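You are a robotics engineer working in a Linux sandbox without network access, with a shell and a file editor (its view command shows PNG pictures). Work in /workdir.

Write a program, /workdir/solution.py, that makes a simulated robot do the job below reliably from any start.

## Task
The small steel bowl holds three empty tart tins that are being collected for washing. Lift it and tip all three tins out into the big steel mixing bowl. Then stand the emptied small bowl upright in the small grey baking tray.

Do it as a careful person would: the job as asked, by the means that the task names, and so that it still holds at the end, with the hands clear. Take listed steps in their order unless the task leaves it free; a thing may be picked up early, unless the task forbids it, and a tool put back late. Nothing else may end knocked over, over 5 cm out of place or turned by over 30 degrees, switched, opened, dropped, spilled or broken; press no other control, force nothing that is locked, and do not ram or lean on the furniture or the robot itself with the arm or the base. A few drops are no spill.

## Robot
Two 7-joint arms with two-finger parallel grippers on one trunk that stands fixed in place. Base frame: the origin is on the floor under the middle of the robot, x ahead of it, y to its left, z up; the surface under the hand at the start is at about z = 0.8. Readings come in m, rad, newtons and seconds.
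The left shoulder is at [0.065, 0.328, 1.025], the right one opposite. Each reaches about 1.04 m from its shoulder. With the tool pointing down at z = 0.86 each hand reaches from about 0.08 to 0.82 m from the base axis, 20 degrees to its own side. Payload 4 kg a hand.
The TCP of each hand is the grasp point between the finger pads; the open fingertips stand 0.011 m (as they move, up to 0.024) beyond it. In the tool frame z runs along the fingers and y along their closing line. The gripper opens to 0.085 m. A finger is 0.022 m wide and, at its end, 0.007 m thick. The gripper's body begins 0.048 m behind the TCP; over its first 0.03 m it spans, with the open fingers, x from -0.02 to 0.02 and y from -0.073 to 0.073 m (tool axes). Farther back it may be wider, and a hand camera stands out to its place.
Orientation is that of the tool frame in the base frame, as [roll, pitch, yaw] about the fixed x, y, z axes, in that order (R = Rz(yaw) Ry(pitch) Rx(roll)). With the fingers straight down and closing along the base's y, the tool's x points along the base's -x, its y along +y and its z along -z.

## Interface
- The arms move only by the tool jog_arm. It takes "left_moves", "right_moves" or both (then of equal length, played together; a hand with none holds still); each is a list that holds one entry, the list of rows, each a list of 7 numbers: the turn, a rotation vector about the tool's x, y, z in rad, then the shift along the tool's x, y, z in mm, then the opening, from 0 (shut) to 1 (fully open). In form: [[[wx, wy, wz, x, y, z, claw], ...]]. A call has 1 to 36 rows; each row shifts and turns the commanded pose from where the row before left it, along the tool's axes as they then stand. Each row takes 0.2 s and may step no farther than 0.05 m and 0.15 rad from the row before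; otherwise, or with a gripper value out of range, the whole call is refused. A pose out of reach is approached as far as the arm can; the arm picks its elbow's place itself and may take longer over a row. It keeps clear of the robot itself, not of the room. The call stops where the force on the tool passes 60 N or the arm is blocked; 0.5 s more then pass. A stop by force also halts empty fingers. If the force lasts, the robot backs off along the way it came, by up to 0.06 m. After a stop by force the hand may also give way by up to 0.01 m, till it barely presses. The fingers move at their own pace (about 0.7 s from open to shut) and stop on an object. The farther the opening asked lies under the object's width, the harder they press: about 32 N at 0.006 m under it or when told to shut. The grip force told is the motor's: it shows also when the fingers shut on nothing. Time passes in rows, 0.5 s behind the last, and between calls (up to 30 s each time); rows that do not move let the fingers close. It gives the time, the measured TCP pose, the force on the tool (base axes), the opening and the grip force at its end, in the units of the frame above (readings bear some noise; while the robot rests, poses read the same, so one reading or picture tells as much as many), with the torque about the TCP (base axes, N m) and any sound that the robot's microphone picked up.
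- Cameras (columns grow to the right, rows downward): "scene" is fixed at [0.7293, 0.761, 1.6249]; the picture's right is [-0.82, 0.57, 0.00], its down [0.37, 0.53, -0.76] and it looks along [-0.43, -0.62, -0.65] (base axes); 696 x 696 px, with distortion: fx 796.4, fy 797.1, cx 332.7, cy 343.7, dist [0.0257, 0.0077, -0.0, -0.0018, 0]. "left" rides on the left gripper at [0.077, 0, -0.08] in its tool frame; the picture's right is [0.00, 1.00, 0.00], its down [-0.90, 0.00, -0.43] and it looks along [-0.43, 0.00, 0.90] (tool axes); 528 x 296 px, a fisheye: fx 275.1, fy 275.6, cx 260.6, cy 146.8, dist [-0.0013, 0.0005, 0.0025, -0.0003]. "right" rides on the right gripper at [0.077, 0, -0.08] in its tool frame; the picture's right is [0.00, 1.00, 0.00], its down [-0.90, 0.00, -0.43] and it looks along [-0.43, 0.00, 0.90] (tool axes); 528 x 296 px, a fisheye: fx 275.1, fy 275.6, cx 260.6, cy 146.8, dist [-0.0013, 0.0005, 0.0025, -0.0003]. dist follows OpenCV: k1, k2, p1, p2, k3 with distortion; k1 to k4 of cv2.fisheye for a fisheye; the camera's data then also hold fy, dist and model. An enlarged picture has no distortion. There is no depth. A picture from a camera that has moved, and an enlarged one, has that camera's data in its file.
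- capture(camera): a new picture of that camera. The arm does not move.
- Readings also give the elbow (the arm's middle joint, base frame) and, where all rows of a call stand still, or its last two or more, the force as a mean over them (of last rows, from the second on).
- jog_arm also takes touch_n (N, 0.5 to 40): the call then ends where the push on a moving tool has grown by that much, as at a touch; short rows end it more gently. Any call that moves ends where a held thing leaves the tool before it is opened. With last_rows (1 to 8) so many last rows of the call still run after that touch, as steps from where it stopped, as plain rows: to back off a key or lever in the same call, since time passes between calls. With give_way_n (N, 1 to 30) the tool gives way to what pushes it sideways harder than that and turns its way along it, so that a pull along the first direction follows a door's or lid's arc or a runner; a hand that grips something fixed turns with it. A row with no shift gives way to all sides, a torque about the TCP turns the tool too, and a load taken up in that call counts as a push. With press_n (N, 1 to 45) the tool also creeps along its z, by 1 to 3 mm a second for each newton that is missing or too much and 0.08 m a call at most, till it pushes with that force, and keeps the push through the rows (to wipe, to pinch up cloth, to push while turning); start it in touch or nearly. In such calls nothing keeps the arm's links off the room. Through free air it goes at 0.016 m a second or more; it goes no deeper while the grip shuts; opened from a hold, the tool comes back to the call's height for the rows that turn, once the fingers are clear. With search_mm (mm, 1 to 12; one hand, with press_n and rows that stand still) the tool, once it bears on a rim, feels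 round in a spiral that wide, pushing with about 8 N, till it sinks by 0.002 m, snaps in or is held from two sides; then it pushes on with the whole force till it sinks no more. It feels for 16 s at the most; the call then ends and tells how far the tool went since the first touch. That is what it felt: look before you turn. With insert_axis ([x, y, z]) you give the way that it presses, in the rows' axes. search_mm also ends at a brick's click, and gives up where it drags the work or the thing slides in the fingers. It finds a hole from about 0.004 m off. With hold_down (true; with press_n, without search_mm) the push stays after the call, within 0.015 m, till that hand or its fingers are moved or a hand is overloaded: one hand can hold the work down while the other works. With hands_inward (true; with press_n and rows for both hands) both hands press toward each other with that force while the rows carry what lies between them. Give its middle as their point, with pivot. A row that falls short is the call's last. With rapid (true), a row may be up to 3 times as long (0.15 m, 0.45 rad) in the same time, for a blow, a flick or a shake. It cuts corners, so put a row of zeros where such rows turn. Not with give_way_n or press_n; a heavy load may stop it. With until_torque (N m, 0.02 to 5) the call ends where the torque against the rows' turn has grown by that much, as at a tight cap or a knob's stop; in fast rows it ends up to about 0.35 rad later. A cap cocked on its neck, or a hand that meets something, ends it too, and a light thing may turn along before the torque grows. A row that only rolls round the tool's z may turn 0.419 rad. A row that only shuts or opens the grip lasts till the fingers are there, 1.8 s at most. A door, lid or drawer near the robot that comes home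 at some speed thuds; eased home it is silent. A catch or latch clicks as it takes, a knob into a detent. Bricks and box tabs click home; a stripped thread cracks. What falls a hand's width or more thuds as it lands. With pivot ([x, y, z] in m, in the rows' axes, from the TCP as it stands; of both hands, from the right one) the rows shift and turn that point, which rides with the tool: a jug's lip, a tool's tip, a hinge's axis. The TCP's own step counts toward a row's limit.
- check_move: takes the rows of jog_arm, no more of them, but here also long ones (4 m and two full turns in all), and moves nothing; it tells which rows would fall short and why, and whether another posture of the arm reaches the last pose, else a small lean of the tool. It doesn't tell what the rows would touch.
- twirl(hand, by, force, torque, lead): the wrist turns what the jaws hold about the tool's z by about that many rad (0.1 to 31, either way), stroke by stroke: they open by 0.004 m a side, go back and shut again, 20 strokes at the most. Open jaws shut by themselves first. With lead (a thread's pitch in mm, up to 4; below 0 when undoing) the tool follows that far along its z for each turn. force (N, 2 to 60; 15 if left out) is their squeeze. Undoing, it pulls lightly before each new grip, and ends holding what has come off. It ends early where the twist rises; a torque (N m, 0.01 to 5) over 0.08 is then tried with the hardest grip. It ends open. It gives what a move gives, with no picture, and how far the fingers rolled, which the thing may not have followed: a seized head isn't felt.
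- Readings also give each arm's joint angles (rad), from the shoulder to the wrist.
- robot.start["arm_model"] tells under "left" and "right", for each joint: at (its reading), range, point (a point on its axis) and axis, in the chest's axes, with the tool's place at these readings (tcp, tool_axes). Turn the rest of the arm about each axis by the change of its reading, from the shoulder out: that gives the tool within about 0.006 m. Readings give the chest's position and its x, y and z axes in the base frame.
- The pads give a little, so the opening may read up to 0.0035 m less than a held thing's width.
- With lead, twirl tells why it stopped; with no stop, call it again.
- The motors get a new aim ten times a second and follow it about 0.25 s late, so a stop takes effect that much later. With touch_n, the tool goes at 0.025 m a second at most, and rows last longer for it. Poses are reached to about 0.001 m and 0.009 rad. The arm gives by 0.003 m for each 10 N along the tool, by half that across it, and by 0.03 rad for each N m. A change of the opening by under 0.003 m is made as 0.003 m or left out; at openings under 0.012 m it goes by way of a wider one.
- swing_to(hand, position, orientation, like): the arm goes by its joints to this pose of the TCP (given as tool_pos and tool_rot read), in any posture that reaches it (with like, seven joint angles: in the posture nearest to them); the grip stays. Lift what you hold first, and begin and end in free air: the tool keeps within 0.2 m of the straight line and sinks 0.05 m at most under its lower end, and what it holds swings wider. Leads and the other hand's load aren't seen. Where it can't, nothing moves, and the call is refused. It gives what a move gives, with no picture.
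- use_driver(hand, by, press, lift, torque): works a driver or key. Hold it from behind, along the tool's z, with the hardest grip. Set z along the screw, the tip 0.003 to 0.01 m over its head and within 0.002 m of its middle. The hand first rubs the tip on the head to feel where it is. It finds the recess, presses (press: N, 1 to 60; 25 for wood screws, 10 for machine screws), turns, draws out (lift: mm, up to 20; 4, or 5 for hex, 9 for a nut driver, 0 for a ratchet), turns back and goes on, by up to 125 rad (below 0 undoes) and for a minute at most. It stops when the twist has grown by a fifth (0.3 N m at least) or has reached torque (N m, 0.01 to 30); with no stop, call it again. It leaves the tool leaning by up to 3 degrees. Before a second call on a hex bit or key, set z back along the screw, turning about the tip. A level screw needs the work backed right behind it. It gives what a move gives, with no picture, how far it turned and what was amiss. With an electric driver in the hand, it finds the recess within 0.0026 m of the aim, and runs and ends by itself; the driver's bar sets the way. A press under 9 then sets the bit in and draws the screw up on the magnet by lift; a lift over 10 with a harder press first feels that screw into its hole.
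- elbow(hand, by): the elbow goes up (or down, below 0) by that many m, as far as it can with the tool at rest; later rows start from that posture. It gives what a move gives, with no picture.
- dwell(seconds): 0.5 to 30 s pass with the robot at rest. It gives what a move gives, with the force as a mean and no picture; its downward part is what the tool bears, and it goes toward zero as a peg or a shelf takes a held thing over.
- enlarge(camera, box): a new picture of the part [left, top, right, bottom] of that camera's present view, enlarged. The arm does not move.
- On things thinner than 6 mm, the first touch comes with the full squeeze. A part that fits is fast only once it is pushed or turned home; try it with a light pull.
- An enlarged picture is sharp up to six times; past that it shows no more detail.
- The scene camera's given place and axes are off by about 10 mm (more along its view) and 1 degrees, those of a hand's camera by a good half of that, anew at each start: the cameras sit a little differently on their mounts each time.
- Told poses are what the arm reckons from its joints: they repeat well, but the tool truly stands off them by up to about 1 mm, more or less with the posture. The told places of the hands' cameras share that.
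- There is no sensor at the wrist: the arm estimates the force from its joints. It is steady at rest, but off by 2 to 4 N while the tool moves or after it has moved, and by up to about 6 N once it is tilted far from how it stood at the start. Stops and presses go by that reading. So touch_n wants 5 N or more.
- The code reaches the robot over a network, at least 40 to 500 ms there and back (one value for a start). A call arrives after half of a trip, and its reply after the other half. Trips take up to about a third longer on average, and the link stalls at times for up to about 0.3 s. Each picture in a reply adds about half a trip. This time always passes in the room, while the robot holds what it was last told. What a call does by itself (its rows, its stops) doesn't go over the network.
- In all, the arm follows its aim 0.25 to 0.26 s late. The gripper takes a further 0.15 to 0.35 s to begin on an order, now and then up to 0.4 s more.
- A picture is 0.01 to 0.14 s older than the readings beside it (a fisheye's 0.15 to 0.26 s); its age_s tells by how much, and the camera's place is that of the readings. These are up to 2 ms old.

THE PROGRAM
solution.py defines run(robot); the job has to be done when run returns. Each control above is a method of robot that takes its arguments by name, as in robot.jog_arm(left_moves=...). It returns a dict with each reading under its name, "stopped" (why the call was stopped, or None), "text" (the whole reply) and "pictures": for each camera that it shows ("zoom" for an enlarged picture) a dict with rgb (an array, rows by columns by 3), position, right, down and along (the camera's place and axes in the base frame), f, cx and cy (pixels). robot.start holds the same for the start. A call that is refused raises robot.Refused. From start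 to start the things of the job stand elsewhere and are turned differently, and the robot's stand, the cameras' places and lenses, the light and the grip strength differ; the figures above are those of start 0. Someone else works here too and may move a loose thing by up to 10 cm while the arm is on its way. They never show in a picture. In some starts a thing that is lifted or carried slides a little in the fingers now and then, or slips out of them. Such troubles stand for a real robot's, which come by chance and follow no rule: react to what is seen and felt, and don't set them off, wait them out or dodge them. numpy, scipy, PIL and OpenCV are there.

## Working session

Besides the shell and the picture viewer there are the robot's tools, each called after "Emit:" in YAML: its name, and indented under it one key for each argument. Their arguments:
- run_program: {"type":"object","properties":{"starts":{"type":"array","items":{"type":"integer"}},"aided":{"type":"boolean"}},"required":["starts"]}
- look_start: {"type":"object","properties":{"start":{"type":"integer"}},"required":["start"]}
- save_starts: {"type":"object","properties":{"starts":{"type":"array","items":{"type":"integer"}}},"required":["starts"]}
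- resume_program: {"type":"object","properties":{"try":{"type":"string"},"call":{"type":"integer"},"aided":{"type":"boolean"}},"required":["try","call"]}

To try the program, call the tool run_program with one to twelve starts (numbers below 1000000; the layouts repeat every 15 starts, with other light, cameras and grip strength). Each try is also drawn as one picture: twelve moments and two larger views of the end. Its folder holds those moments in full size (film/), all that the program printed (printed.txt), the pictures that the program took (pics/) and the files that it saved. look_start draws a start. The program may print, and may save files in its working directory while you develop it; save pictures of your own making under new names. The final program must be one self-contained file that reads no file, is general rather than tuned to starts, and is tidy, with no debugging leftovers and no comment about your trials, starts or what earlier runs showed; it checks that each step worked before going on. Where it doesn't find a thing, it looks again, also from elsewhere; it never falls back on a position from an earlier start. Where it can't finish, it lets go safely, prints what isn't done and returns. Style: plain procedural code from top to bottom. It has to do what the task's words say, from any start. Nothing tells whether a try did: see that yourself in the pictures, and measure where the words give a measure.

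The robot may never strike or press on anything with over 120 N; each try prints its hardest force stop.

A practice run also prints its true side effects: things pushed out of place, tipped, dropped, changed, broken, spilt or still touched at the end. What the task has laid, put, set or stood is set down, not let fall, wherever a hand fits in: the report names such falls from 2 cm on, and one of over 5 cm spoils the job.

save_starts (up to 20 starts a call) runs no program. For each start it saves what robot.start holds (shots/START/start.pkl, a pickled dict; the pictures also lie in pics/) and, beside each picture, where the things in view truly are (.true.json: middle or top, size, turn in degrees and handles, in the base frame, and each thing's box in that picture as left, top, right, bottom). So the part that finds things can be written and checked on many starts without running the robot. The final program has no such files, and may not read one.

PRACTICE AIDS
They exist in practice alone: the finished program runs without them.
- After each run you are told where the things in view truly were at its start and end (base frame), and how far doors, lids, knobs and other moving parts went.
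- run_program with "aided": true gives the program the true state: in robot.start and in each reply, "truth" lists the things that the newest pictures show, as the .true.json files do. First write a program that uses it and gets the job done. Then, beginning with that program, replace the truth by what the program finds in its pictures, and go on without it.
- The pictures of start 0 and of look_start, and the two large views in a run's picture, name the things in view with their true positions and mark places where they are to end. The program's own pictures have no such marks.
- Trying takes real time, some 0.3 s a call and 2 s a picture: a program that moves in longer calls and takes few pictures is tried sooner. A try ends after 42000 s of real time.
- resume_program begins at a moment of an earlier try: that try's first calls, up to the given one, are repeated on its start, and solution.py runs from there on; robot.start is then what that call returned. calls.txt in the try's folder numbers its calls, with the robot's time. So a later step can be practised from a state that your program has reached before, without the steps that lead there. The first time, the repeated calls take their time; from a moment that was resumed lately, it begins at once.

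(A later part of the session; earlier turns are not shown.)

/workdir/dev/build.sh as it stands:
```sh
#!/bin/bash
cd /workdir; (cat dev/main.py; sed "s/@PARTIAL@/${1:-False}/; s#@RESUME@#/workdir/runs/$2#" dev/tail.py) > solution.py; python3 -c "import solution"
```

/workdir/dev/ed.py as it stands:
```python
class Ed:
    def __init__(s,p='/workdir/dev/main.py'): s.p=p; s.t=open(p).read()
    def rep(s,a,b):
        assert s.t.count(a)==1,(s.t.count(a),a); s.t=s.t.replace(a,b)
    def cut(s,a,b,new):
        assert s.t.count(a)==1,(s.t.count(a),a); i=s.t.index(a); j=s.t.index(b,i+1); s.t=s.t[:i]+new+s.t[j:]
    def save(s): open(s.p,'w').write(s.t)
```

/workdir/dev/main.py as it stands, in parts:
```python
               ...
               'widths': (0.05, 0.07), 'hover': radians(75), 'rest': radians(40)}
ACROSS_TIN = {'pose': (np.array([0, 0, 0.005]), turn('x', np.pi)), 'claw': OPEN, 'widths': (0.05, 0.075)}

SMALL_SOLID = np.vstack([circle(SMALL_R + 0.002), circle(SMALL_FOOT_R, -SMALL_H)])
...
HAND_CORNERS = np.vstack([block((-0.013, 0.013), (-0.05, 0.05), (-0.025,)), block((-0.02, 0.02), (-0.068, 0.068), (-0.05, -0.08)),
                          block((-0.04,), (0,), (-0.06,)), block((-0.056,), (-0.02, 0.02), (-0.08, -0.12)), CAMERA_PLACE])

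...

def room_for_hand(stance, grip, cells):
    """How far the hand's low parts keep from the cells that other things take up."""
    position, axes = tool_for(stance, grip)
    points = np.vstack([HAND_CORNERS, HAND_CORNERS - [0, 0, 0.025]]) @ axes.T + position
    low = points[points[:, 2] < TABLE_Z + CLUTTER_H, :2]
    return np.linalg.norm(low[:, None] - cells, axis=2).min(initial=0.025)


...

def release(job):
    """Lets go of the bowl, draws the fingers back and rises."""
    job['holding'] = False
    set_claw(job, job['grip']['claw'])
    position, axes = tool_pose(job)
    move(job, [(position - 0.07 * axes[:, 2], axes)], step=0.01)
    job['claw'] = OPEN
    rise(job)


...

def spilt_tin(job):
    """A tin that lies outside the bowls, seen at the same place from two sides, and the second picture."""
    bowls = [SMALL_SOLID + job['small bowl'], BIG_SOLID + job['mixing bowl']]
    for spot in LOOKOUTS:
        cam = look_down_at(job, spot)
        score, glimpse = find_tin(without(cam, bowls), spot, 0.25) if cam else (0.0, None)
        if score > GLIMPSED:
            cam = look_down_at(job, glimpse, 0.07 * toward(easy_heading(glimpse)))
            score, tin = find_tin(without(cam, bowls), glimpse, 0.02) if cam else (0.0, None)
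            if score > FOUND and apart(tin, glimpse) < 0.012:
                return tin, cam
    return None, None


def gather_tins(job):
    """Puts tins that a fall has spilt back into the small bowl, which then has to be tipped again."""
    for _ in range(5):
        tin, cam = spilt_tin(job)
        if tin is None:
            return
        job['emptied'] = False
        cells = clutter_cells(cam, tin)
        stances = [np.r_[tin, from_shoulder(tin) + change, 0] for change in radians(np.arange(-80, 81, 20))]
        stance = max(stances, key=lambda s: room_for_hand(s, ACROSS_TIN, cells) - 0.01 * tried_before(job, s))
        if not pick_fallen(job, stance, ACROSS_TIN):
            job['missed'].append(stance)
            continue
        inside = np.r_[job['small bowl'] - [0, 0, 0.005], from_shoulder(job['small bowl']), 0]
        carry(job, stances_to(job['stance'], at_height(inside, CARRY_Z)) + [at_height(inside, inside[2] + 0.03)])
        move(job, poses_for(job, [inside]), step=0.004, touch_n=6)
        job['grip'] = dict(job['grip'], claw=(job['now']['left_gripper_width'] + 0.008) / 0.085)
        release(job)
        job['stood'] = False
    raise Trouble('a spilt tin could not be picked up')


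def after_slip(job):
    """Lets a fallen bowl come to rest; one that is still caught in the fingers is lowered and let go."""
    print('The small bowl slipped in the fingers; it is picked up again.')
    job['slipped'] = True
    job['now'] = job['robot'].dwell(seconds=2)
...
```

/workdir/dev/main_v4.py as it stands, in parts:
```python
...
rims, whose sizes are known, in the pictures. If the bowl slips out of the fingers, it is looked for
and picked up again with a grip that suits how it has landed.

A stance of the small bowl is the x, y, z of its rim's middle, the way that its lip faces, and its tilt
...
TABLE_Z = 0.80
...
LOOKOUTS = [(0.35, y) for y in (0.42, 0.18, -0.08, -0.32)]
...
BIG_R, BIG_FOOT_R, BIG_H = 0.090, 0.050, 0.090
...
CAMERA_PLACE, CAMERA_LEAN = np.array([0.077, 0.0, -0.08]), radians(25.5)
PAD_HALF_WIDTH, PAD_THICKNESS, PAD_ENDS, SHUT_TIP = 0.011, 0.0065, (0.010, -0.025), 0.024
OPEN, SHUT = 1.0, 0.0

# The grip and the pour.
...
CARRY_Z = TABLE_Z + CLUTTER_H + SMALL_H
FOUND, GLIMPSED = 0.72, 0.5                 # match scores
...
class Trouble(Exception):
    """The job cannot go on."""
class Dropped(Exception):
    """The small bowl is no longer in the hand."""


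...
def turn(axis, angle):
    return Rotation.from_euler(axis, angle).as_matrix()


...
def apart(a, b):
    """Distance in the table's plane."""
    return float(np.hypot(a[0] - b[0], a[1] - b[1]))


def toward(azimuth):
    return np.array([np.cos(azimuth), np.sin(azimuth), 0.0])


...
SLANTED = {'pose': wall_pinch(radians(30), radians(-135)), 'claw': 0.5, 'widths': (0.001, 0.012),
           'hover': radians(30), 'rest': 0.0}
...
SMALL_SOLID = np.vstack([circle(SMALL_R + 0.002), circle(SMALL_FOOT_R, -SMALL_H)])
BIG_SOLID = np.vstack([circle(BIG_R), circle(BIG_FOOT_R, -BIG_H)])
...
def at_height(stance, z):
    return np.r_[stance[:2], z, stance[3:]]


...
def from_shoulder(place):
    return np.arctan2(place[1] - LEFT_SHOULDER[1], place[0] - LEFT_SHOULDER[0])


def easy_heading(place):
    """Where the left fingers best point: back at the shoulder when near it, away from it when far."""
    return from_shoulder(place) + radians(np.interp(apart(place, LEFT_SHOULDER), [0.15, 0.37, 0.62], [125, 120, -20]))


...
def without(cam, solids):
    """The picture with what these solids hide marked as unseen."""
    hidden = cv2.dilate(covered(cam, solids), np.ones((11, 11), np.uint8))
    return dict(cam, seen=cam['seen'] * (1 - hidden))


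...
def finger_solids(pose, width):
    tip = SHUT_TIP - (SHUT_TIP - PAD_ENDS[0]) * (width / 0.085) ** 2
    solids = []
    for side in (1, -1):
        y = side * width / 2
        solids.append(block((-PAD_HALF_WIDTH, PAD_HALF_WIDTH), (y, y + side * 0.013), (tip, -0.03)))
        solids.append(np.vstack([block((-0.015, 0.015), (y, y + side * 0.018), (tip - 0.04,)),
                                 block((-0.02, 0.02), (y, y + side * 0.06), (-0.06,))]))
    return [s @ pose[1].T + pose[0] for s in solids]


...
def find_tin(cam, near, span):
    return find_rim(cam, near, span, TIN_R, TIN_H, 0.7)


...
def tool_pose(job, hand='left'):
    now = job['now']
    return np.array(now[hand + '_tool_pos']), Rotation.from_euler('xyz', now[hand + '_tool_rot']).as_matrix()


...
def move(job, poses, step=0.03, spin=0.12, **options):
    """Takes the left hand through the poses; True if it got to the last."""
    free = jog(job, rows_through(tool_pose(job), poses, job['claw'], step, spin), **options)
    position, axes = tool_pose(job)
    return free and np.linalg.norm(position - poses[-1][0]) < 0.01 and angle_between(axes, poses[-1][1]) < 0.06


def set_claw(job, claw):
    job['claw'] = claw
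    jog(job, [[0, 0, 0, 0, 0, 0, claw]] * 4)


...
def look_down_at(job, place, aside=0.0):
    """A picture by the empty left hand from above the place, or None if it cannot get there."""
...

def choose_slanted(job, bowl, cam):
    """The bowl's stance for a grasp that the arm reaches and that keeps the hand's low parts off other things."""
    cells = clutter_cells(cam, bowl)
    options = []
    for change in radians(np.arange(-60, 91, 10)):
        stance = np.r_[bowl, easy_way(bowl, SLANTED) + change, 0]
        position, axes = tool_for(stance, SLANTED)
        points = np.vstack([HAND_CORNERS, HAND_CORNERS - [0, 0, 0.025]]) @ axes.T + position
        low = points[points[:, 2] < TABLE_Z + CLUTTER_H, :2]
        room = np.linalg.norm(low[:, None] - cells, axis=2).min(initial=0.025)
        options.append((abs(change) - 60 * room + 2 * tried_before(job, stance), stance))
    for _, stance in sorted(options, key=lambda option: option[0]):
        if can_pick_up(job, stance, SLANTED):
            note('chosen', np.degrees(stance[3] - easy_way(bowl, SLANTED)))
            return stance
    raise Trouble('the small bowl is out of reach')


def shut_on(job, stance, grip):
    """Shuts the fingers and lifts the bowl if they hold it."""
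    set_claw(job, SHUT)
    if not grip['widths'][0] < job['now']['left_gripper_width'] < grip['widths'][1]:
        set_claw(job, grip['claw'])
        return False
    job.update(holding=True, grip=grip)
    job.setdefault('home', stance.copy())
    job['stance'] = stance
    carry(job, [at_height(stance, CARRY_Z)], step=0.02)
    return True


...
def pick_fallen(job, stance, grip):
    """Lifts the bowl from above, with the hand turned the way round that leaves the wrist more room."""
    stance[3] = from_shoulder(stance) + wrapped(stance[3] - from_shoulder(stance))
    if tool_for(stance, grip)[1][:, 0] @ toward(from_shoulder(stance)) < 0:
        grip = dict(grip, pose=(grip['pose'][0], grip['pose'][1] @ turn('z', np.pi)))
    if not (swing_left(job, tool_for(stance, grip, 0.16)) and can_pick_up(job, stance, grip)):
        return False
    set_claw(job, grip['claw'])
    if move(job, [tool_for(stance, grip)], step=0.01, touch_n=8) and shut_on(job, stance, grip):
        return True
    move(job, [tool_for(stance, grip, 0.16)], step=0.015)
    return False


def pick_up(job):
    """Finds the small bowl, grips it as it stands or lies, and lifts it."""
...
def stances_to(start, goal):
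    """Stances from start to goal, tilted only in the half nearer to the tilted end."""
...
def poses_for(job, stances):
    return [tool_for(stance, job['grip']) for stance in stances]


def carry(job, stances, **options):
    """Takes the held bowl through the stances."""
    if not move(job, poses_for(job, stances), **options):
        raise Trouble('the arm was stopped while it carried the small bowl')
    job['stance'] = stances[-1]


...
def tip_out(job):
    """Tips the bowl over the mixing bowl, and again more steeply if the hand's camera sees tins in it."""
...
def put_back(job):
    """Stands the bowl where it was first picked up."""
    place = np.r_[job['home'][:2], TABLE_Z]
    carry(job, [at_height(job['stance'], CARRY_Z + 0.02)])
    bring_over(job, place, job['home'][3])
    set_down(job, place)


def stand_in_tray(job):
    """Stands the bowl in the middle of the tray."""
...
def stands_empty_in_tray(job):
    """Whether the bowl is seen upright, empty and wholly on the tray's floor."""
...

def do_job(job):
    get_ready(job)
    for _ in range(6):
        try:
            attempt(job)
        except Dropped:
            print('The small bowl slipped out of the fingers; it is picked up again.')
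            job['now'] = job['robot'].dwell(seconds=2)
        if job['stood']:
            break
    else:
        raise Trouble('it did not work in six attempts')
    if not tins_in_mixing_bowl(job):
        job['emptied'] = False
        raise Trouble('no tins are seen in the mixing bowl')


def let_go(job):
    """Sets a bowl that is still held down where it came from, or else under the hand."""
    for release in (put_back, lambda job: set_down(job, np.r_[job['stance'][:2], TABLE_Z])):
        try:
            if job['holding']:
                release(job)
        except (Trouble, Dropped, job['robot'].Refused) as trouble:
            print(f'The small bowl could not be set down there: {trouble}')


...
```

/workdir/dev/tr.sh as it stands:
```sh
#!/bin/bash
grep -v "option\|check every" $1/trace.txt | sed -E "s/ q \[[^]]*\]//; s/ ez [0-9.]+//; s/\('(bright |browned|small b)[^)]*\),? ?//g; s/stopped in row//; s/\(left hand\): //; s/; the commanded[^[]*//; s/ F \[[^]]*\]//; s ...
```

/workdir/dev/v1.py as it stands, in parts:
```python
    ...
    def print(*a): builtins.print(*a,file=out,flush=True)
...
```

```bash
cd /workdir && dev/tr.sh runs/017_start151 | cut -c1-170
```

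```text
    shift 0.684 [ 0.001 -0.001  0.011]
    shift 0.708 [ 0.002  0.005 -0.006]
1 dwell left t 159.9 p [0.4376, -0.2115, 0.8648] w 0.004 19.2  [([0.456, -0.273, 0.861], 35)]
2 j 7 t 162.2 p [0.4374, -0.2127, 0.8512] w 0.004 19.5 STOP  7 the force on the tool changed by as much as was asked[([0.455, -0.273, 0.85], 38)]
3 j 4 t 164.8 p [0.4375, -0.2119, 0.8505] w 0.0847 0.0  [([0.456, -0.278, 0.834], 0)]
4 j 7 t 167.0 p [0.4234, -0.16, 0.8958] w 0.0847 0.0  [([0.456, -0.278, 0.834], 0)]
5 j 6 t 169.0 p [0.4231, -0.1604, 1.05] w 0.0847 0.1  [([0.456, -0.278, 0.834], 0)]
6 c scene [([0.456, -0.278, 0.834], 0), ('steel m', [0.391, 0.05, 0.845], 0), ]
    rim 0.05 0.938 [ 0.449 -0.267  0.869]
7 c right [([0.456, -0.278, 0.834], 0), ('steel m', [0.391, 0.05, 0.845], 0), ]
    rim 0.05 0.764 [ 0.454 -0.263  0.853]
8 swing_to left t 180.3 p [0.4257, -0.1637, 1.0945] w 0.0847 0.2  [([0.456, -0.278, 0.834], 0)]
9 c left [([0.456, -0.278, 0.834], 0), ('steel m', [0.391, 0.05, 0.845], 0), ]
    rim 0.05 0.894 [ 0.455 -0.282  0.857]
    chosen 0.0
11 j 7 t 183.7 p [0.3988, -0.2344, 0.9222] w 0.0429 0.1  [([0.456, -0.278, 0.834], 0)]
12 c left [([0.456, -0.278, 0.834], 0), ('steel m', [0.391, 0.05, 0.845], 0), ]
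    rim 0.05 0.885 [ 0.457 -0.278  0.859]
13 j 8 t 188.0 p [0.4085, -0.2662, 0.8644] w 0.0429 0.2  [([0.456, -0.278, 0.834], 0)]
14 c left [([0.456, -0.278, 0.834], 0), ('steel m', [0.391, 0.05, 0.845], 0), ]
    rim 0.05 0.895 [ 0.458 -0.276  0.859]
15 j 4 t 190.8 p [0.4085, -0.2664, 0.8647] w 0.0064 22.1  [([0.454, -0.278, 0.835], 0)]
16 j 7 t 193.0 p [0.4085, -0.2678, 0.9941] w 0.0064 22.4  [([0.454, -0.279, 0.964], 0)]
18 j 2 t 194.5 p [0.3944, -0.2099, 0.9938] w 0.0064 22.3  [([0.441, -0.219, 0.964], 0)]
19 c right [([0.441, -0.219, 0.963], 0), ('steel m', [0.391, 0.05, 0.845], 0), ]
    tray 0.934 [ 0.436 -0.214  0.816  1.676]
20 j 4 t 197.1 p [0.3879, -0.2037, 0.9161] w 0.0064 22.1  [([0.434, -0.213, 0.886], 0)]
21 j 15 t 201.0 p [0.3879, -0.2046, 0.8658] w 0.0064 22.1 STOP  15 the force on the tool changed by as much as was asked[([0.435, -0.215, 0.835], 2)]
22 j 4 t 203.2 p [0.3876, -0.2047, 0.866] w 0.0429 0.1  [([0.434, -0.215, 0.834], 0)]
23 j 8 t 205.6 p [0.3782, -0.168, 0.9254] w 0.0429 0.0  [([0.434, -0.215, 0.834], 0)]
24 j 5 t 207.6 p [0.378, -0.168, 1.0506] w 0.0851 0.0  [([0.434, -0.215, 0.834], 0)]
25 swing_to left t 209.7 p [0.4107, -0.1118, 1.0951] w 0.0851 0.0  [([0.434, -0.215, 0.834], 0)]
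26 c left [([0.434, -0.215, 0.834], 0), ('steel m', [0.391, 0.05, 0.845], 0), ]
    rim 0.05 0.904 [ 0.431 -0.219  0.853]
27 c left [([0.434, -0.215, 0.834], 0), ('steel m', [0.391, 0.05, 0.845], 0), ]
    tray 0.949 [ 0.442 -0.22   0.816  1.676]
    ridges 0.033
    in tray 0.002 0.011
28 swing_to left t 221.3 p [0.4301, 0.352, 1.0943] w 0.0851 0.0  [([0.434, -0.215, 0.834], 0)]
29 c left [([0.434, -0.215, 0.834], 0), ('steel m', [0.391, 0.05, 0.845], 0), ]
    rim 0.035 0.987 [0.322 0.271 0.812]
30 swing_to left t 224.2 p [0.3392, 0.2206, 1.103] w 0.0851 0.0  [([0.434, -0.215, 0.834], 0)]
31 c left [([0.434, -0.215, 0.834], 0), ('steel m', [0.391, 0.05, 0.845], 0), ]
    rim 0.035 0.987 [0.323 0.27  0.814]
32 swing_to left t 232.8 p [0.3221, 0.2695, 0.9787] w 0.0851 0.0  [([0.434, -0.215, 0.834], 0)]
34 j 4 t 234.7 p [0.3221, 0.2694, 0.9787] w 0.0851 0.1  [([0.434, -0.215, 0.834], 0)]
35 j 16 t 241.9 p [0.3222, 0.2699, 0.8192] w 0.0851 0.1  [([0.434, -0.215, 0.834], 0)]
36 j 4 t 244.1 p [0.3219, 0.2698, 0.8195] w 0.07 23.5  [([0.434, -0.215, 0.834], 0)]
37 j 9 t 246.8 p [0.3229, 0.2688, 0.996] w 0.07 22.6  [([0.434, -0.215, 0.834], 0)]
38 j 25 t 252.7 p [0.4322, -0.2184, 0.8922] w 0.07 23.0  [([0.434, -0.215, 0.834], 0)]
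39 j 8 t 254.8 p [0.4313, -0.2199, 0.8783] w 0.07 22.9 STOP  6 the force on the tool changed by as much as was asked[([0.432, -0.217, 0.834], 0)]
40 j 4 t 256.6 p [0.4316, -0.2188, 0.8795] w 0.0781 0.1  [([0.431, -0.217, 0.834], 0)]
41 j 7 t 258.8 p [0.432, -0.2189, 0.9497] w 0.0781 0.1  [([0.431, -0.217, 0.834], 0)]
42 j 4 t 260.6 p [0.4318, -0.2193, 1.034] w 0.0851 0.0  [([0.431, -0.217, 0.834], 0)]
    >> left hand out of reach, approached as far as the arm can: row 4 (row 4: joint 4 at its end (1 is at the shoulder); short by 0.017 m and 0.0 rad)
43 j 1 t 266.6 p [0.4302, -0.2178, 1.0467] w 0.0851 0.0  [([0.431, -0.217, 0.834], 0)]
44 swing_to left t 274.5 p [0.4298, 0.3516, 1.095] w 0.0851 0.1  [([0.431, -0.217, 0.834], 0)]
45 c left [([0.431, -0.217, 0.834], 0), ('steel m', [0.391, 0.05, 0.845], 0), ]
    rim 0.035 0.55 [0.123 0.342 0.822]
46 swing_to left t 278.6 p [0.1624, 0.3069, 1.1024] w 0.0851 0.2  [([0.431, -0.217, 0.834], 0)]
47 c left [([0.431, -0.217, 0.834], 0), ('steel m', [0.391, 0.05, 0.845], 0), ]
    rim 0.035 0.153 [0.121 0.343 0.82 ]
48 swing_to left t 284.0 p [0.3565, 0.0749, 1.0947] w 0.0851 0.0  [([0.431, -0.217, 0.834], 0)]
49 c left [([0.431, -0.217, 0.834], 0), ('steel m', [0.391, 0.05, 0.845], 0), ]
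    rim 0.035 0.838 [0.383 0.181 0.808]
50 swing_to left t 286.2 p [0.3886, 0.1287, 1.1027] w 0.0851 0.0  [([0.431, -0.217, 0.834], 0)]
51 c left [([0.431, -0.217, 0.834], 0), ('steel m', [0.391, 0.05, 0.845], 0), ]
    rim 0.035 0.926 [0.383 0.18  0.812]
52 swing_to left t 293.6 p [0.3823, 0.1796, 0.9788] w 0.0851 0.1  [([0.431, -0.217, 0.834], 0)]
54 j 4 t 295.6 p [0.3823, 0.1796, 0.9788] w 0.0851 0.0  [([0.431, -0.217, 0.834], 0)]
55 j 16 t 302.8 p [0.3826, 0.1798, 0.8202] w 0.0851 0.6  [([0.431, -0.217, 0.834], 0)]
56 j 4 t 309.2 p [0.3832, 0.1769, 0.8296] w 0.0548 22.5  [([0.431, -0.217, 0.834], 0)]
57 j 9 t 311.8 p [0.3832, 0.1761, 0.9857] w 0.02 22.5  [([0.431, -0.217, 0.834], 0)]
58 dwell left t 314.6 p [0.3835, 0.1762, 0.9857] w 0.02 23.0  [([0.431, -0.217, 0.834], 0)]
59 j 36 t 319.4 p [0.3851, 0.1753, 0.9056] w 0.0196 22.5 STOP  21 the held thing left the tool[([0.431, -0.217, 0.834], 0)]
60 j 4 t 321.8 p [0.3854, 0.175, 0.9054] w 0.0851 0.2  [([0.431, -0.217, 0.834], 0)]
61 j 8 t 324.3 p [0.3861, 0.1726, 0.9758] w 0.0851 0.0  [([0.431, -0.217, 0.834], 0)]
62 j 3 t 325.7 p [0.3858, 0.1732, 1.0504] w 0.0851 0.0  [([0.431, -0.217, 0.834], 0)]
63 c scene [([0.431, -0.217, 0.834], 0), ('steel m', [0.392, 0.09, 0.845], 0), ]
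    rim 0.05 0.507 [0.104 0.389 0.867]
64 c right [([0.431, -0.217, 0.834], 0), ('steel m', [0.392, 0.09, 0.845], 0), ]
    rim 0.05 0.716 [ 0.425 -0.208  0.861]
65 swing_to left t 331.2 p [0.4002, -0.1056, 1.0945] w 0.0851 0.1  [([0.431, -0.217, 0.834], 0)]
66 c left [([0.431, -0.217, 0.834], 0), ('steel m', [0.392, 0.09, 0.845], 0), ]
    rim 0.05 0.905 [ 0.428 -0.22   0.853]
    chosen 0.0
68 j 7 t 334.5 p [0.3712, -0.1733, 0.923] w 0.0425 0.1  [([0.431, -0.217, 0.834], 0)]
69 c left [([0.431, -0.217, 0.834], 0), ('steel m', [0.392, 0.09, 0.845], 0), ]
    rim 0.05 0.886 [ 0.435 -0.217  0.855]
70 j 8 t 339.0 p [0.3864, -0.2058, 0.8634] w 0.0425 0.1  [([0.431, -0.217, 0.834], 0)]
71 c left [([0.431, -0.217, 0.834], 0), ('steel m', [0.392, 0.09, 0.845], 0), ]
    rim 0.05 0.919 [ 0.433 -0.215  0.859]
72 j 4 t 341.9 p [0.3872, -0.206, 0.8636] w 0.0064 22.6  [([0.433, -0.217, 0.835], 0)]
73 j 7 t 344.1 p [0.3867, -0.2058, 0.9943] w 0.0064 22.6  [([0.433, -0.217, 0.964], 1)]
75 j 20 t 349.3 p [0.3647, -0.013, 1.0065] w 0.0059 21.8  [([0.355, 0.018, 0.959], 25)]
76 c left [([0.355, 0.018, 0.959], 25), ('steel m', [0.392, 0.09, 0.845], 0), ]
    rim 0.09 0.886 [0.384 0.086 0.882]
78 j 1 t 351.2 p [0.3678, 0.0071, 1.0064] w 0.0059 21.7  [([0.358, 0.037, 0.959], 26)]
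79 c left [([0.358, 0.037, 0.959], 26), ('steel m', [0.392, 0.09, 0.845], 0), ]
    rim 0.09 0.923 [0.384 0.086 0.882]
80 j 17 t 355.9 p [0.4277, 0.0951, 0.996] w 0.0059 21.6  [([0.383, 0.073, 0.967], 103)]
81 j 2 t 357.2 p [0.4276, 0.095, 0.9961] w 0.0059 21.7  [([0.383, 0.073, 0.967], 102)]
82 j 17 t 361.4 p [0.3664, 0.0058, 1.0074] w 0.0059 21.3  [([0.358, 0.036, 0.959], 24)]
83 c left [([0.358, 0.037, 0.959], 24), ('steel m', [0.392, 0.09, 0.845], 0), ]
    ridges 0.005
85 j 20 t 367.1 p [0.3937, -0.2089, 0.9935] w 0.0059 21.3  [([0.44, -0.226, 0.962], 10)]
86 c right [([0.44, -0.226, 0.962], 10), ('steel m', [0.392, 0.09, 0.845], 0), ]
    tray 0.932 [ 0.436 -0.214  0.816  1.676]
87 j 4 t 369.8 p [0.3867, -0.2047, 0.9167] w 0.0059 21.3  [([0.433, -0.221, 0.885], 10)]
88 j 15 t 373.3 p [0.3873, -0.2043, 0.8715] w 0.0059 22.1 STOP  14 the force on the tool changed by as much as was asked[([0.433, -0.221, 0.84], 10)]
89 j 4 t 375.5 p [0.3874, -0.2043, 0.8716] w 0.0429 0.1  [([0.432, -0.223, 0.834], 0)]
90 j 8 t 377.9 p [0.3771, -0.1675, 0.931] w 0.0429 0.1  [([0.432, -0.223, 0.834], 0)]
91 j 4 t 379.6 p [0.3774, -0.1674, 1.0503] w 0.0851 0.0  [([0.432, -0.223, 0.834], 0)]
92 swing_to left t 382.3 p [0.4096, -0.1124, 1.0949] w 0.0851 0.1  [([0.432, -0.223, 0.834], 0)]
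93 c left [([0.432, -0.223, 0.834], 0), ('steel m', [0.392, 0.09, 0.845], 0), ]
    rim 0.05 0.894 [ 0.43  -0.226  0.853]
94 c left [([0.432, -0.223, 0.834], 0), ('steel m', [0.392, 0.09, 0.845], 0), ]
    tray 0.95 [ 0.442 -0.22   0.816  1.676]
    ridges 0.037
    in tray -0.005 0.013
95 swing_to left t 393.8 p [0.4301, 0.3514, 1.0942] w 0.0851 0.0  [([0.432, -0.223, 0.834], 0)]
96 c left [([0.432, -0.223, 0.834], 0), ('steel m', [0.392, 0.09, 0.845], 0), ]
    rim 0.035 0.956 [0.398 0.262 0.812]
97 swing_to left t 396.7 p [0.4158, 0.212, 1.1025] w 0.0851 0.1  [([0.432, -0.223, 0.834], 0)]
98 c left [([0.432, -0.223, 0.834], 0), ('steel m', [0.392, 0.09, 0.845], 0), ]
    rim 0.035 0.929 [0.398 0.26  0.818]
99 swing_to left t 407.1 p [0.3984, 0.2598, 0.9792] w 0.0851 0.0  [([0.432, -0.223, 0.834], 0)]
101 j 4 t 409.0 p [0.3984, 0.2598, 0.9792] w 0.0851 0.1  [([0.432, -0.223, 0.834], 0)]
102 j 17 t 416.3 p [0.3984, 0.2602, 0.819] w 0.0851 0.1  [([0.432, -0.223, 0.834], 0)]
103 j 4 t 418.5 p [0.3986, 0.26, 0.8195] w 0.07 22.7  [([0.432, -0.223, 0.834], 0)]
104 j 9 t 421.1 p [0.3985, 0.2596, 0.9961] w 0.07 23.2  [([0.432, -0.223, 0.834], 0)]
105 j 25 t 427.1 p [0.4289, -0.2256, 0.889] w 0.0671 21.9  [([0.432, -0.223, 0.834], 0)]
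106 j 8 t 429.3 p [0.4284, -0.2266, 0.8759] w 0.0671 22.6 STOP  7 the force on the tool changed by as much as was asked[([0.431, -0.224, 0.835], 1)]
107 j 4 t 431.3 p [0.4288, -0.2256, 0.8755] w 0.0748 0.0  [([0.429, -0.226, 0.834], 0)]
108 j 7 t 433.5 p [0.4292, -0.2259, 0.945] w 0.0752 0.0  [([0.427, -0.225, 0.834], 0)]
109 j 4 t 435.4 p [0.4284, -0.2255, 1.0252] w 0.0851 0.0  [([0.427, -0.225, 0.834], 0)]
    >> left hand out of reach, approached as far as the arm can: row 4 (row 4: joint 4 at its end (1 is at the shoulder); short by 0.024 m and 0.0 rad)
110 j 1 t 436.5 p [0.4282, -0.2254, 1.0257] w 0.0851 0.0  [([0.427, -0.225, 0.834], 0)]
    >> left hand out of reach, approached as far as the arm can: row 1 (row 1: joint 4 at its end (1 is at the shoulder); short by 0.023 m and 0.0 rad)
111 swing_to left t 444.3 p [0.4294, 0.3516, 1.0942] w 0.0851 0.0  [([0.427, -0.225, 0.834], 0)]
112 c left [([0.427, -0.225, 0.834], 0), ('steel m', [0.392, 0.09, 0.845], 0), ]
    rim 0.035 0.559 [0.123 0.342 0.822]
113 swing_to left t 448.5 p [0.1621, 0.3062, 1.1018] w 0.0851 0.1  [([0.427, -0.225, 0.834], 0)]
114 c left [([0.427, -0.225, 0.834], 0), ('steel m', [0.392, 0.09, 0.845], 0), ]
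    rim 0.035 0.189 [0.12  0.347 0.81 ]
115 swing_to left t 453.9 p [0.3571, 0.0751, 1.0945] w 0.0851 0.0  [([0.427, -0.225, 0.834], 0)]
116 c left [([0.427, -0.225, 0.834], 0), ('steel m', [0.392, 0.09, 0.845], 0), ]
    rim 0.035 0.452 [0.226 0.073 0.806]
117 swing_to left t 458.4 p [0.2456, -0.0678, 1.0944] w 0.0851 0.0  [([0.427, -0.225, 0.834], 0)]
118 c left [([0.427, -0.225, 0.834], 0), ('steel m', [0.392, 0.09, 0.845], 0), ]
    rim 0.035 0.43 [ 0.403 -0.314  0.806]
119 swing_to left t 466.1 p [0.3433, -0.215, 1.0946] w 0.0851 0.1  [([0.427, -0.225, 0.834], 0)]
120 c left [([0.427, -0.225, 0.834], 0), ('steel m', [0.392, 0.09, 0.845], 0), ]
    rim 0.035 0.511 [ 0.11  -0.318  0.818]
121 swing_to left t 468.8 p [0.1245, -0.267, 1.1023] w 0.0851 0.0  [([0.427, -0.225, 0.834], 0)]
122 c left [([0.427, -0.225, 0.834], 0), ('steel m', [0.392, 0.09, 0.845], 0), ]
    rim 0.035 0.149 [ 0.117 -0.292  0.822]
123 c scene [([0.427, -0.225, 0.834], 0), ('steel m', [0.392, 0.09, 0.845], 0), ]
    rim 0.05 0.906 [ 0.418 -0.216  0.869]
124 c right [([0.427, -0.225, 0.834], 0), ('steel m', [0.392, 0.09, 0.845], 0), ]
    rim 0.05 0.737 [ 0.421 -0.221  0.867]
125 swing_to left t 473.7 p [0.3951, -0.1131, 1.0944] w 0.0851 0.1  [([0.427, -0.225, 0.834], 0)]
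126 c left [([0.427, -0.225, 0.834], 0), ('steel m', [0.392, 0.09, 0.845], 0), ]
    rim 0.05 0.91 [ 0.424 -0.228  0.853]
    chosen 0.0
128 j 7 t 477.0 p [0.3672, -0.1816, 0.9234] w 0.042 0.1  [([0.427, -0.225, 0.834], 0)]
129 c left [([0.427, -0.225, 0.834], 0), ('steel m', [0.392, 0.09, 0.845], 0), ]
    rim 0.05 0.864 [ 0.432 -0.226  0.853]
130 j 1 t 478.6 p [0.3758, -0.1782, 0.9228] w 0.042 0.0  [([0.427, -0.225, 0.834], 0)]
131 c left [([0.427, -0.225, 0.834], 0), ('steel m', [0.392, 0.09, 0.845], 0), ]
    rim 0.05 0.878 [ 0.43  -0.226  0.855]
132 j 9 t 482.9 p [0.382, -0.2158, 0.8633] w 0.042 0.1  [([0.427, -0.225, 0.834], 0)]
133 c left [([0.427, -0.225, 0.834], 0), ('steel m', [0.392, 0.09, 0.845], 0), ]
    rim 0.05 0.886 [ 0.43  -0.225  0.857]
134 j 4 t 485.9 p [0.3822, -0.2155, 0.8634] w 0.0064 22.0  [([0.428, -0.225, 0.834], 0)]
135 j 7 t 488.3 p [0.3824, -0.2141, 0.9944] w 0.0059 21.1  [([0.428, -0.227, 0.964], 3)]
137 j 20 t 493.4 p [0.3664, 0.0067, 1.0068] w 0.0059 21.7  [([0.354, 0.037, 0.963], 27)]
138 c left [([0.353, 0.036, 0.962], 28), ('steel m', [0.392, 0.09, 0.845], 0), ]
    rim 0.09 0.97 [0.39  0.09  0.888]
139 j 17 t 498.2 p [0.4347, 0.0981, 0.996] w 0.0059 21.3  [([0.389, 0.081, 0.971], 108)]
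140 j 2 t 499.4 p [0.4347, 0.0984, 0.996] w 0.0059 21.6  [([0.389, 0.081, 0.971], 108)]
141 j 17 t 503.6 p [0.3733, 0.0098, 1.0066] w 0.0059 21.7  [([0.36, 0.04, 0.962], 28)]
142 c left [([0.36, 0.04, 0.962], 28), ('steel m', [0.392, 0.09, 0.845], 0), ]
    ridges 0.004
144 j 20 t 509.2 p [0.394, -0.2101, 0.9928] w 0.0059 21.8  [([0.44, -0.221, 0.963], 3)]
145 c right [([0.44, -0.221, 0.963], 3), ('steel m', [0.392, 0.09, 0.845], 0), ]
    tray 0.931 [ 0.436 -0.214  0.816  1.676]
146 j 4 t 511.8 p [0.3883, -0.2044, 0.917] w 0.0059 21.4  [([0.434, -0.215, 0.887], 3)]
147 j 16 t 515.8 p [0.3872, -0.204, 0.8659] w 0.0059 21.6 STOP  16 the force on the tool changed by as much as was asked[([0.433, -0.215, 0.836], 3)]
148 j 4 t 518.0 p [0.3881, -0.2046, 0.8657] w 0.0429 0.1  [([0.434, -0.216, 0.834], 0)]
149 j 8 t 520.4 p [0.3778, -0.1682, 0.9256] w 0.0429 0.0  [([0.434, -0.216, 0.834], 0)]
150 j 5 t 522.2 p [0.3782, -0.1679, 1.0504] w 0.0851 0.1  [([0.434, -0.216, 0.834], 0)]
151 swing_to left t 525.0 p [0.4094, -0.1128, 1.095] w 0.0851 0.1  [([0.434, -0.216, 0.834], 0)]
152 c left [([0.434, -0.216, 0.834], 0), ('steel m', [0.392, 0.09, 0.845], 0), ]
    rim 0.05 0.884 [ 0.431 -0.219  0.853]
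153 c left [([0.434, -0.216, 0.834], 0), ('steel m', [0.392, 0.09, 0.845], 0), ]
    tray 0.949 [ 0.442 -0.22   0.816  1.676]
    ridges 0.042
    in tray 0.002 0.011
154 swing_to left t 536.5 p [0.4302, 0.3512, 1.0943] w 0.0851 0.0  [([0.434, -0.216, 0.834], 0)]
155 c left [([0.434, -0.216, 0.834], 0), ('steel m', [0.392, 0.09, 0.845], 0), ]
    rim 0.035 0.56 [0.124 0.342 0.822]
156 swing_to left t 540.6 p [0.163, 0.3064, 1.1024] w 0.0851 0.0  [([0.434, -0.216, 0.834], 0)]
157 c left [([0.434, -0.216, 0.834], 0), ('steel m', [0.392, 0.09, 0.845], 0), ]
    rim 0.035 0.161 [0.12  0.347 0.822]
158 swing_to left t 546.1 p [0.357, 0.0752, 1.095] w 0.0851 0.0  [([0.434, -0.216, 0.834], 0)]
159 c left [([0.434, -0.216, 0.834], 0), ('steel m', [0.392, 0.09, 0.845], 0), ]
    rim 0.035 0.491 [0.116 0.292 0.822]
160 swing_to left t 550.5 p [0.2456, -0.0681, 1.0941] w 0.0851 0.1  [([0.434, -0.216, 0.834], 0)]
161 c left [([0.434, -0.216, 0.834], 0), ('steel m', [0.392, 0.09, 0.845], 0), ]
    rim 0.035 0.44 [ 0.402 -0.311  0.81 ]
162 swing_to left t 558.2 p [0.3434, -0.2154, 1.0949] w 0.0851 0.0  [([0.434, -0.216, 0.834], 0)]
163 c left [([0.434, -0.216, 0.834], 0), ('steel m', [0.392, 0.09, 0.845], 0), ]
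    rim 0.035 0.446 [ 0.381 -0.152  0.822]
164 swing_to left t 567.5 p [0.3456, -0.0058, 1.0944] w 0.0851 0.0  [([0.434, -0.216, 0.834], 0)]
165 c left [([0.434, -0.216, 0.834], 0), ('steel m', [0.392, 0.09, 0.845], 0), ]
    rim 0.09 0.974 [0.394 0.093 0.892]
    ridges 0.415
```

View /workdir/runs/017_start151/film.png

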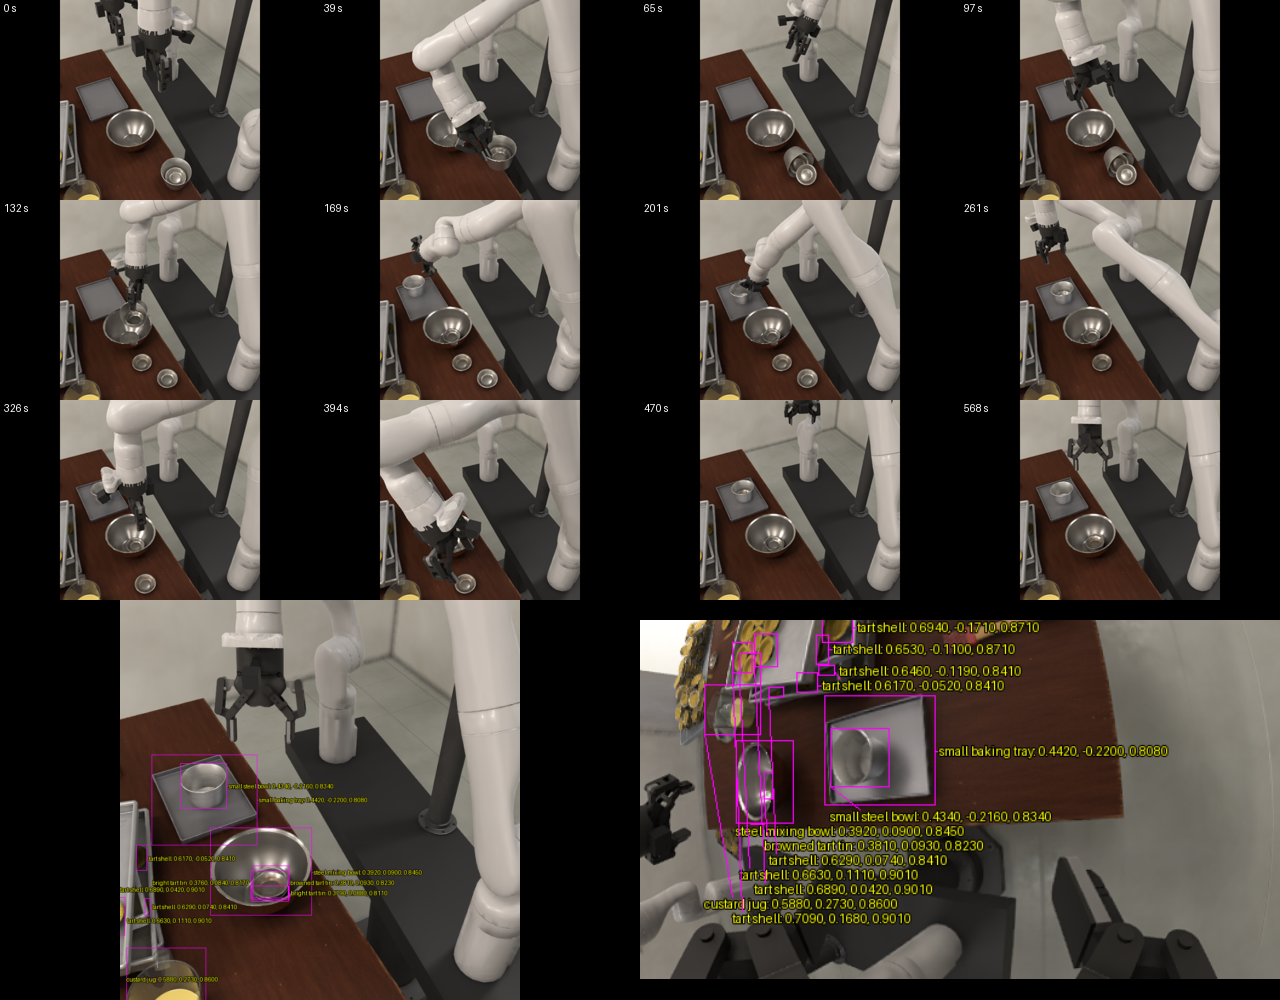

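```bash
cd /workdir && python3 - <<'PY'
import sys; sys.path.insert(0,'dev')
from ed import Ed
old=open('dev/main_v4.py').read()
i=old.index('def choose_slanted('); j=old.index('def shut_on(')
e=Ed()
e.cut('def room_for_hand(','def shut_on(',old[i:j])
e.rep(", CAMERA_PLACE])","])")
e.rep('''ACROSS_TIN = {'pose': (np.array([0, 0, 0.005]), turn('x', np.pi)), 'claw': OPEN, 'widths': (0.05, 0.075)}
''','''ACROSS_TIN = {'pose': (np.array([0, 0, 0.008]), turn('x', np.pi)), 'claw': OPEN, 'widths': (0.06, 0.075), 'hover': None, 'rest': 0.0}
''')
e.rep("OPEN, SHUT = 1.0, 0.0\n","OPEN, SHUT, OPEN_WIDTH = 1.0, 0.0, 0.085\n")
e.rep("(width / 0.085) ** 2","(width / OPEN_WIDTH) ** 2")
e.cut('def spilt_tin(job):','def do_job(job):','''def spilt_tin(job):
    """The place of a tin that lies outside the bowls, seen alike from two sides, or None."""
    def find(cam, near, span):
        bowls = [SMALL_SOLID + job['small bowl'], BIG_SOLID + job['mixing bowl']]
        return (0.0, None) if cam is None else find_tin(without(cam, bowls), near, span)

    for spot in LOOKOUTS:
        score, glimpse = find(look_down_at(job, spot), spot, 0.25)
        if score > GLIMPSED:
            score, tin = find(look_down_at(job, glimpse, 0.07 * toward(easy_heading(glimpse))), glimpse, 0.02)
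            if score > FOUND and apart(tin, glimpse) < 0.012:
                return tin
    return None


def choose_across(job, tin):
    """The stance for a grip across a tin; near the mixing bowl the hand leans away from it."""
    away = tin - job['mixing bowl']
    if apart(tin, job['mixing bowl']) < BIG_R + 0.11:
        return np.r_[tin, np.arctan2(away[1], away[0]), radians(30)]
    return np.r_[tin, from_shoulder(tin), 0]


def gather_tins(job):
    """Puts tins that a fall has spilt back into the small bowl, which then has to be tipped again."""
    inside = np.r_[job['small bowl'] - [0, 0, 0.005], from_shoulder(job['small bowl']), 0]
    for _ in range(6):
        tin = spilt_tin(job)
        if tin is None:
            return
        job['emptied'] = False
        if pick_fallen(job, choose_across(job, tin), ACROSS_TIN):
            carry(job, stances_to(job['stance'], at_height(inside, CARRY_Z)) + [at_height(inside, inside[2] + 0.03)])
            move(job, poses_for(job, [inside]), step=0.004, touch_n=6)
            release(job, min((job['now']['left_gripper_width'] + 0.008) / OPEN_WIDTH, OPEN))
    raise Trouble('a spilt tin could not be picked up')


def after_slip(job):
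    """Lets what has fallen come to rest; what is still caught in the fingers is lowered and let go."""
    print('The load slipped in the fingers; it is picked up again.')
    job['slipped'] = True
    job['now'] = job['robot'].dwell(seconds=2)
    if job['now']['left_gripper_width'] > SLANTED['widths'][0]:
        position, axes = tool_pose(job)
        move(job, [(np.r_[position[:2], TABLE_Z + 0.04], axes)], step=0.004, touch_n=6)
        release(job, job['grip']['claw'])


def attempt(job):
    """Goes on with the job from wherever the small bowl is."""
    job['stood'] = False
    pick_up(job)
    if not job['emptied'] and job['grip']['hover']:
        tip_out(job)
    if job['emptied']:
        stand_in_tray(job)
        job['stood'] = stands_empty_in_tray(job)
    else:
        put_back(job)
    if job['stood'] and job['slipped']:
        gather_tins(job)


''')
e.rep("        if job['stood']:\n            break\n","        if job['emptied'] and job['stood']:\n            break\n")
e.rep('''def release(job):
    """Lets go of the bowl, draws the fingers back and rises."""
    job['holding'] = False
    set_claw(job, job['grip']['claw'])
''','''def release(job, claw):
    """Opens the fingers so far, draws them back and rises."""
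    job['holding'] = False
    set_claw(job, claw)
''')
e.rep("            break\n    release(job)\n","            break\n    release(job, job['grip']['claw'])\n")
e.rep('''and picked up again with a grip that suits how it has landed.
''','''and picked up again with a grip that suits how it has landed; tins that it has spilt are put back in.
''')
e.rep('''    """The small bowl is no longer in the hand."""''','''    """The load is no longer held as it was gripped."""''')
e.rep('''"""Shuts the fingers and lifts the bowl if they hold it."""''','''"""Shuts the fingers and lifts the load if they hold it."""''')
e.rep('''"""Lifts the bowl from above, with''','''"""Lifts the bowl or a tin from above, with''')
e.rep("'the arm was stopped while it carried the small bowl'","'the arm was stopped with its load'")
e.rep('''"""Takes the held bowl through the stances."""''','''"""Takes the load through the stances."""''')
e.save()
PY
dev/build.sh False 015_start151
```

```text
(no output)
```

Emit:
resume_program:
  try: "015_start151"
  call: 65
  aided: true

```text
start 151: the program ran to its end; ended at 481 s after 104 calls; force stops 0; side effects: none; picture: runs/018_start151/film.png
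truly, at the start (base frame, m): small steel bowl middle [0.297, 0.277, 0.83], turned -54.0 degrees; steel mixing bowl middle [0.384, 0.067, 0.845], turned 98.0 degrees; bright tart tin middle [0.297, 0.277, 0.819], turned -52.0 degrees; small baking tray top [0.442, -0.22, 0.803], turned 96.0 degrees; small baking tray middle [0.442, -0.22, 0.808], turned 96.0 degrees; tart shell middle [0.617, -0.052, 0.841], turned 33.0 degrees; tart shell middle [0.646, -0.119, 0.841], turned 62.0 degrees; custard jug middle [0.588, 0.273, 0.86], turned -94.0 degrees; tart shell middle [0.694, -0.171, 0.871], turned -22.0 degrees; tart shell middle [0.663, 0.111, 0.901], turned -27.0 degrees
truly, at the end (base frame, m): small steel bowl middle [0.386, 0.199, 0.839], turned 53.0 degrees; steel mixing bowl middle [0.391, 0.05, 0.845], turned 99.0 degrees; bright tart tin middle [0.38, 0.047, 0.811], turned -180.0 degrees; browned tart tin middle [0.387, 0.156, 0.812], turned -54.0 degrees; bright tart tin middle [0.386, 0.194, 0.82], turned -147.0 degrees; small baking tray top [0.442, -0.22, 0.803], turned 96.0 degrees; custard jug middle [0.588, 0.273, 0.86], turned -94.0 degrees; grey rag middle [0.619, 0.452, 0.813], its own corners [[0.652, 0.441, 0.801], [0.637, 0.522, 0.816], [0.601, 0.538, 0.817], [0.568, 0.372, 0.801]], 35% lying open; tart shell middle [0.663, 0.111, 0.901], turned -27.0 degrees; tart shell middle [0.629, 0.074, 0.841], turned 149.0 degrees; tart shell middle [0.671, 0.134, 0.841], turned 100.0 degrees; tart shell middle [0.709, 0.168, 0.901], turned -49.0 degrees; tart shell middle [0.689, 0.042, 0.901], turned 160.0 degrees; tart shell middle [0.735, 0.1, 0.901], turned -87.0 degrees; tart shell middle [0.78, 0.156, 0.901], turned 91.0 degrees; tart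 shell middle [0.617, -0.052, 0.841], turned 33.0 degrees
The load slipped in the fingers; it is picked up again.
Trouble a spilt tin could not be picked up
```

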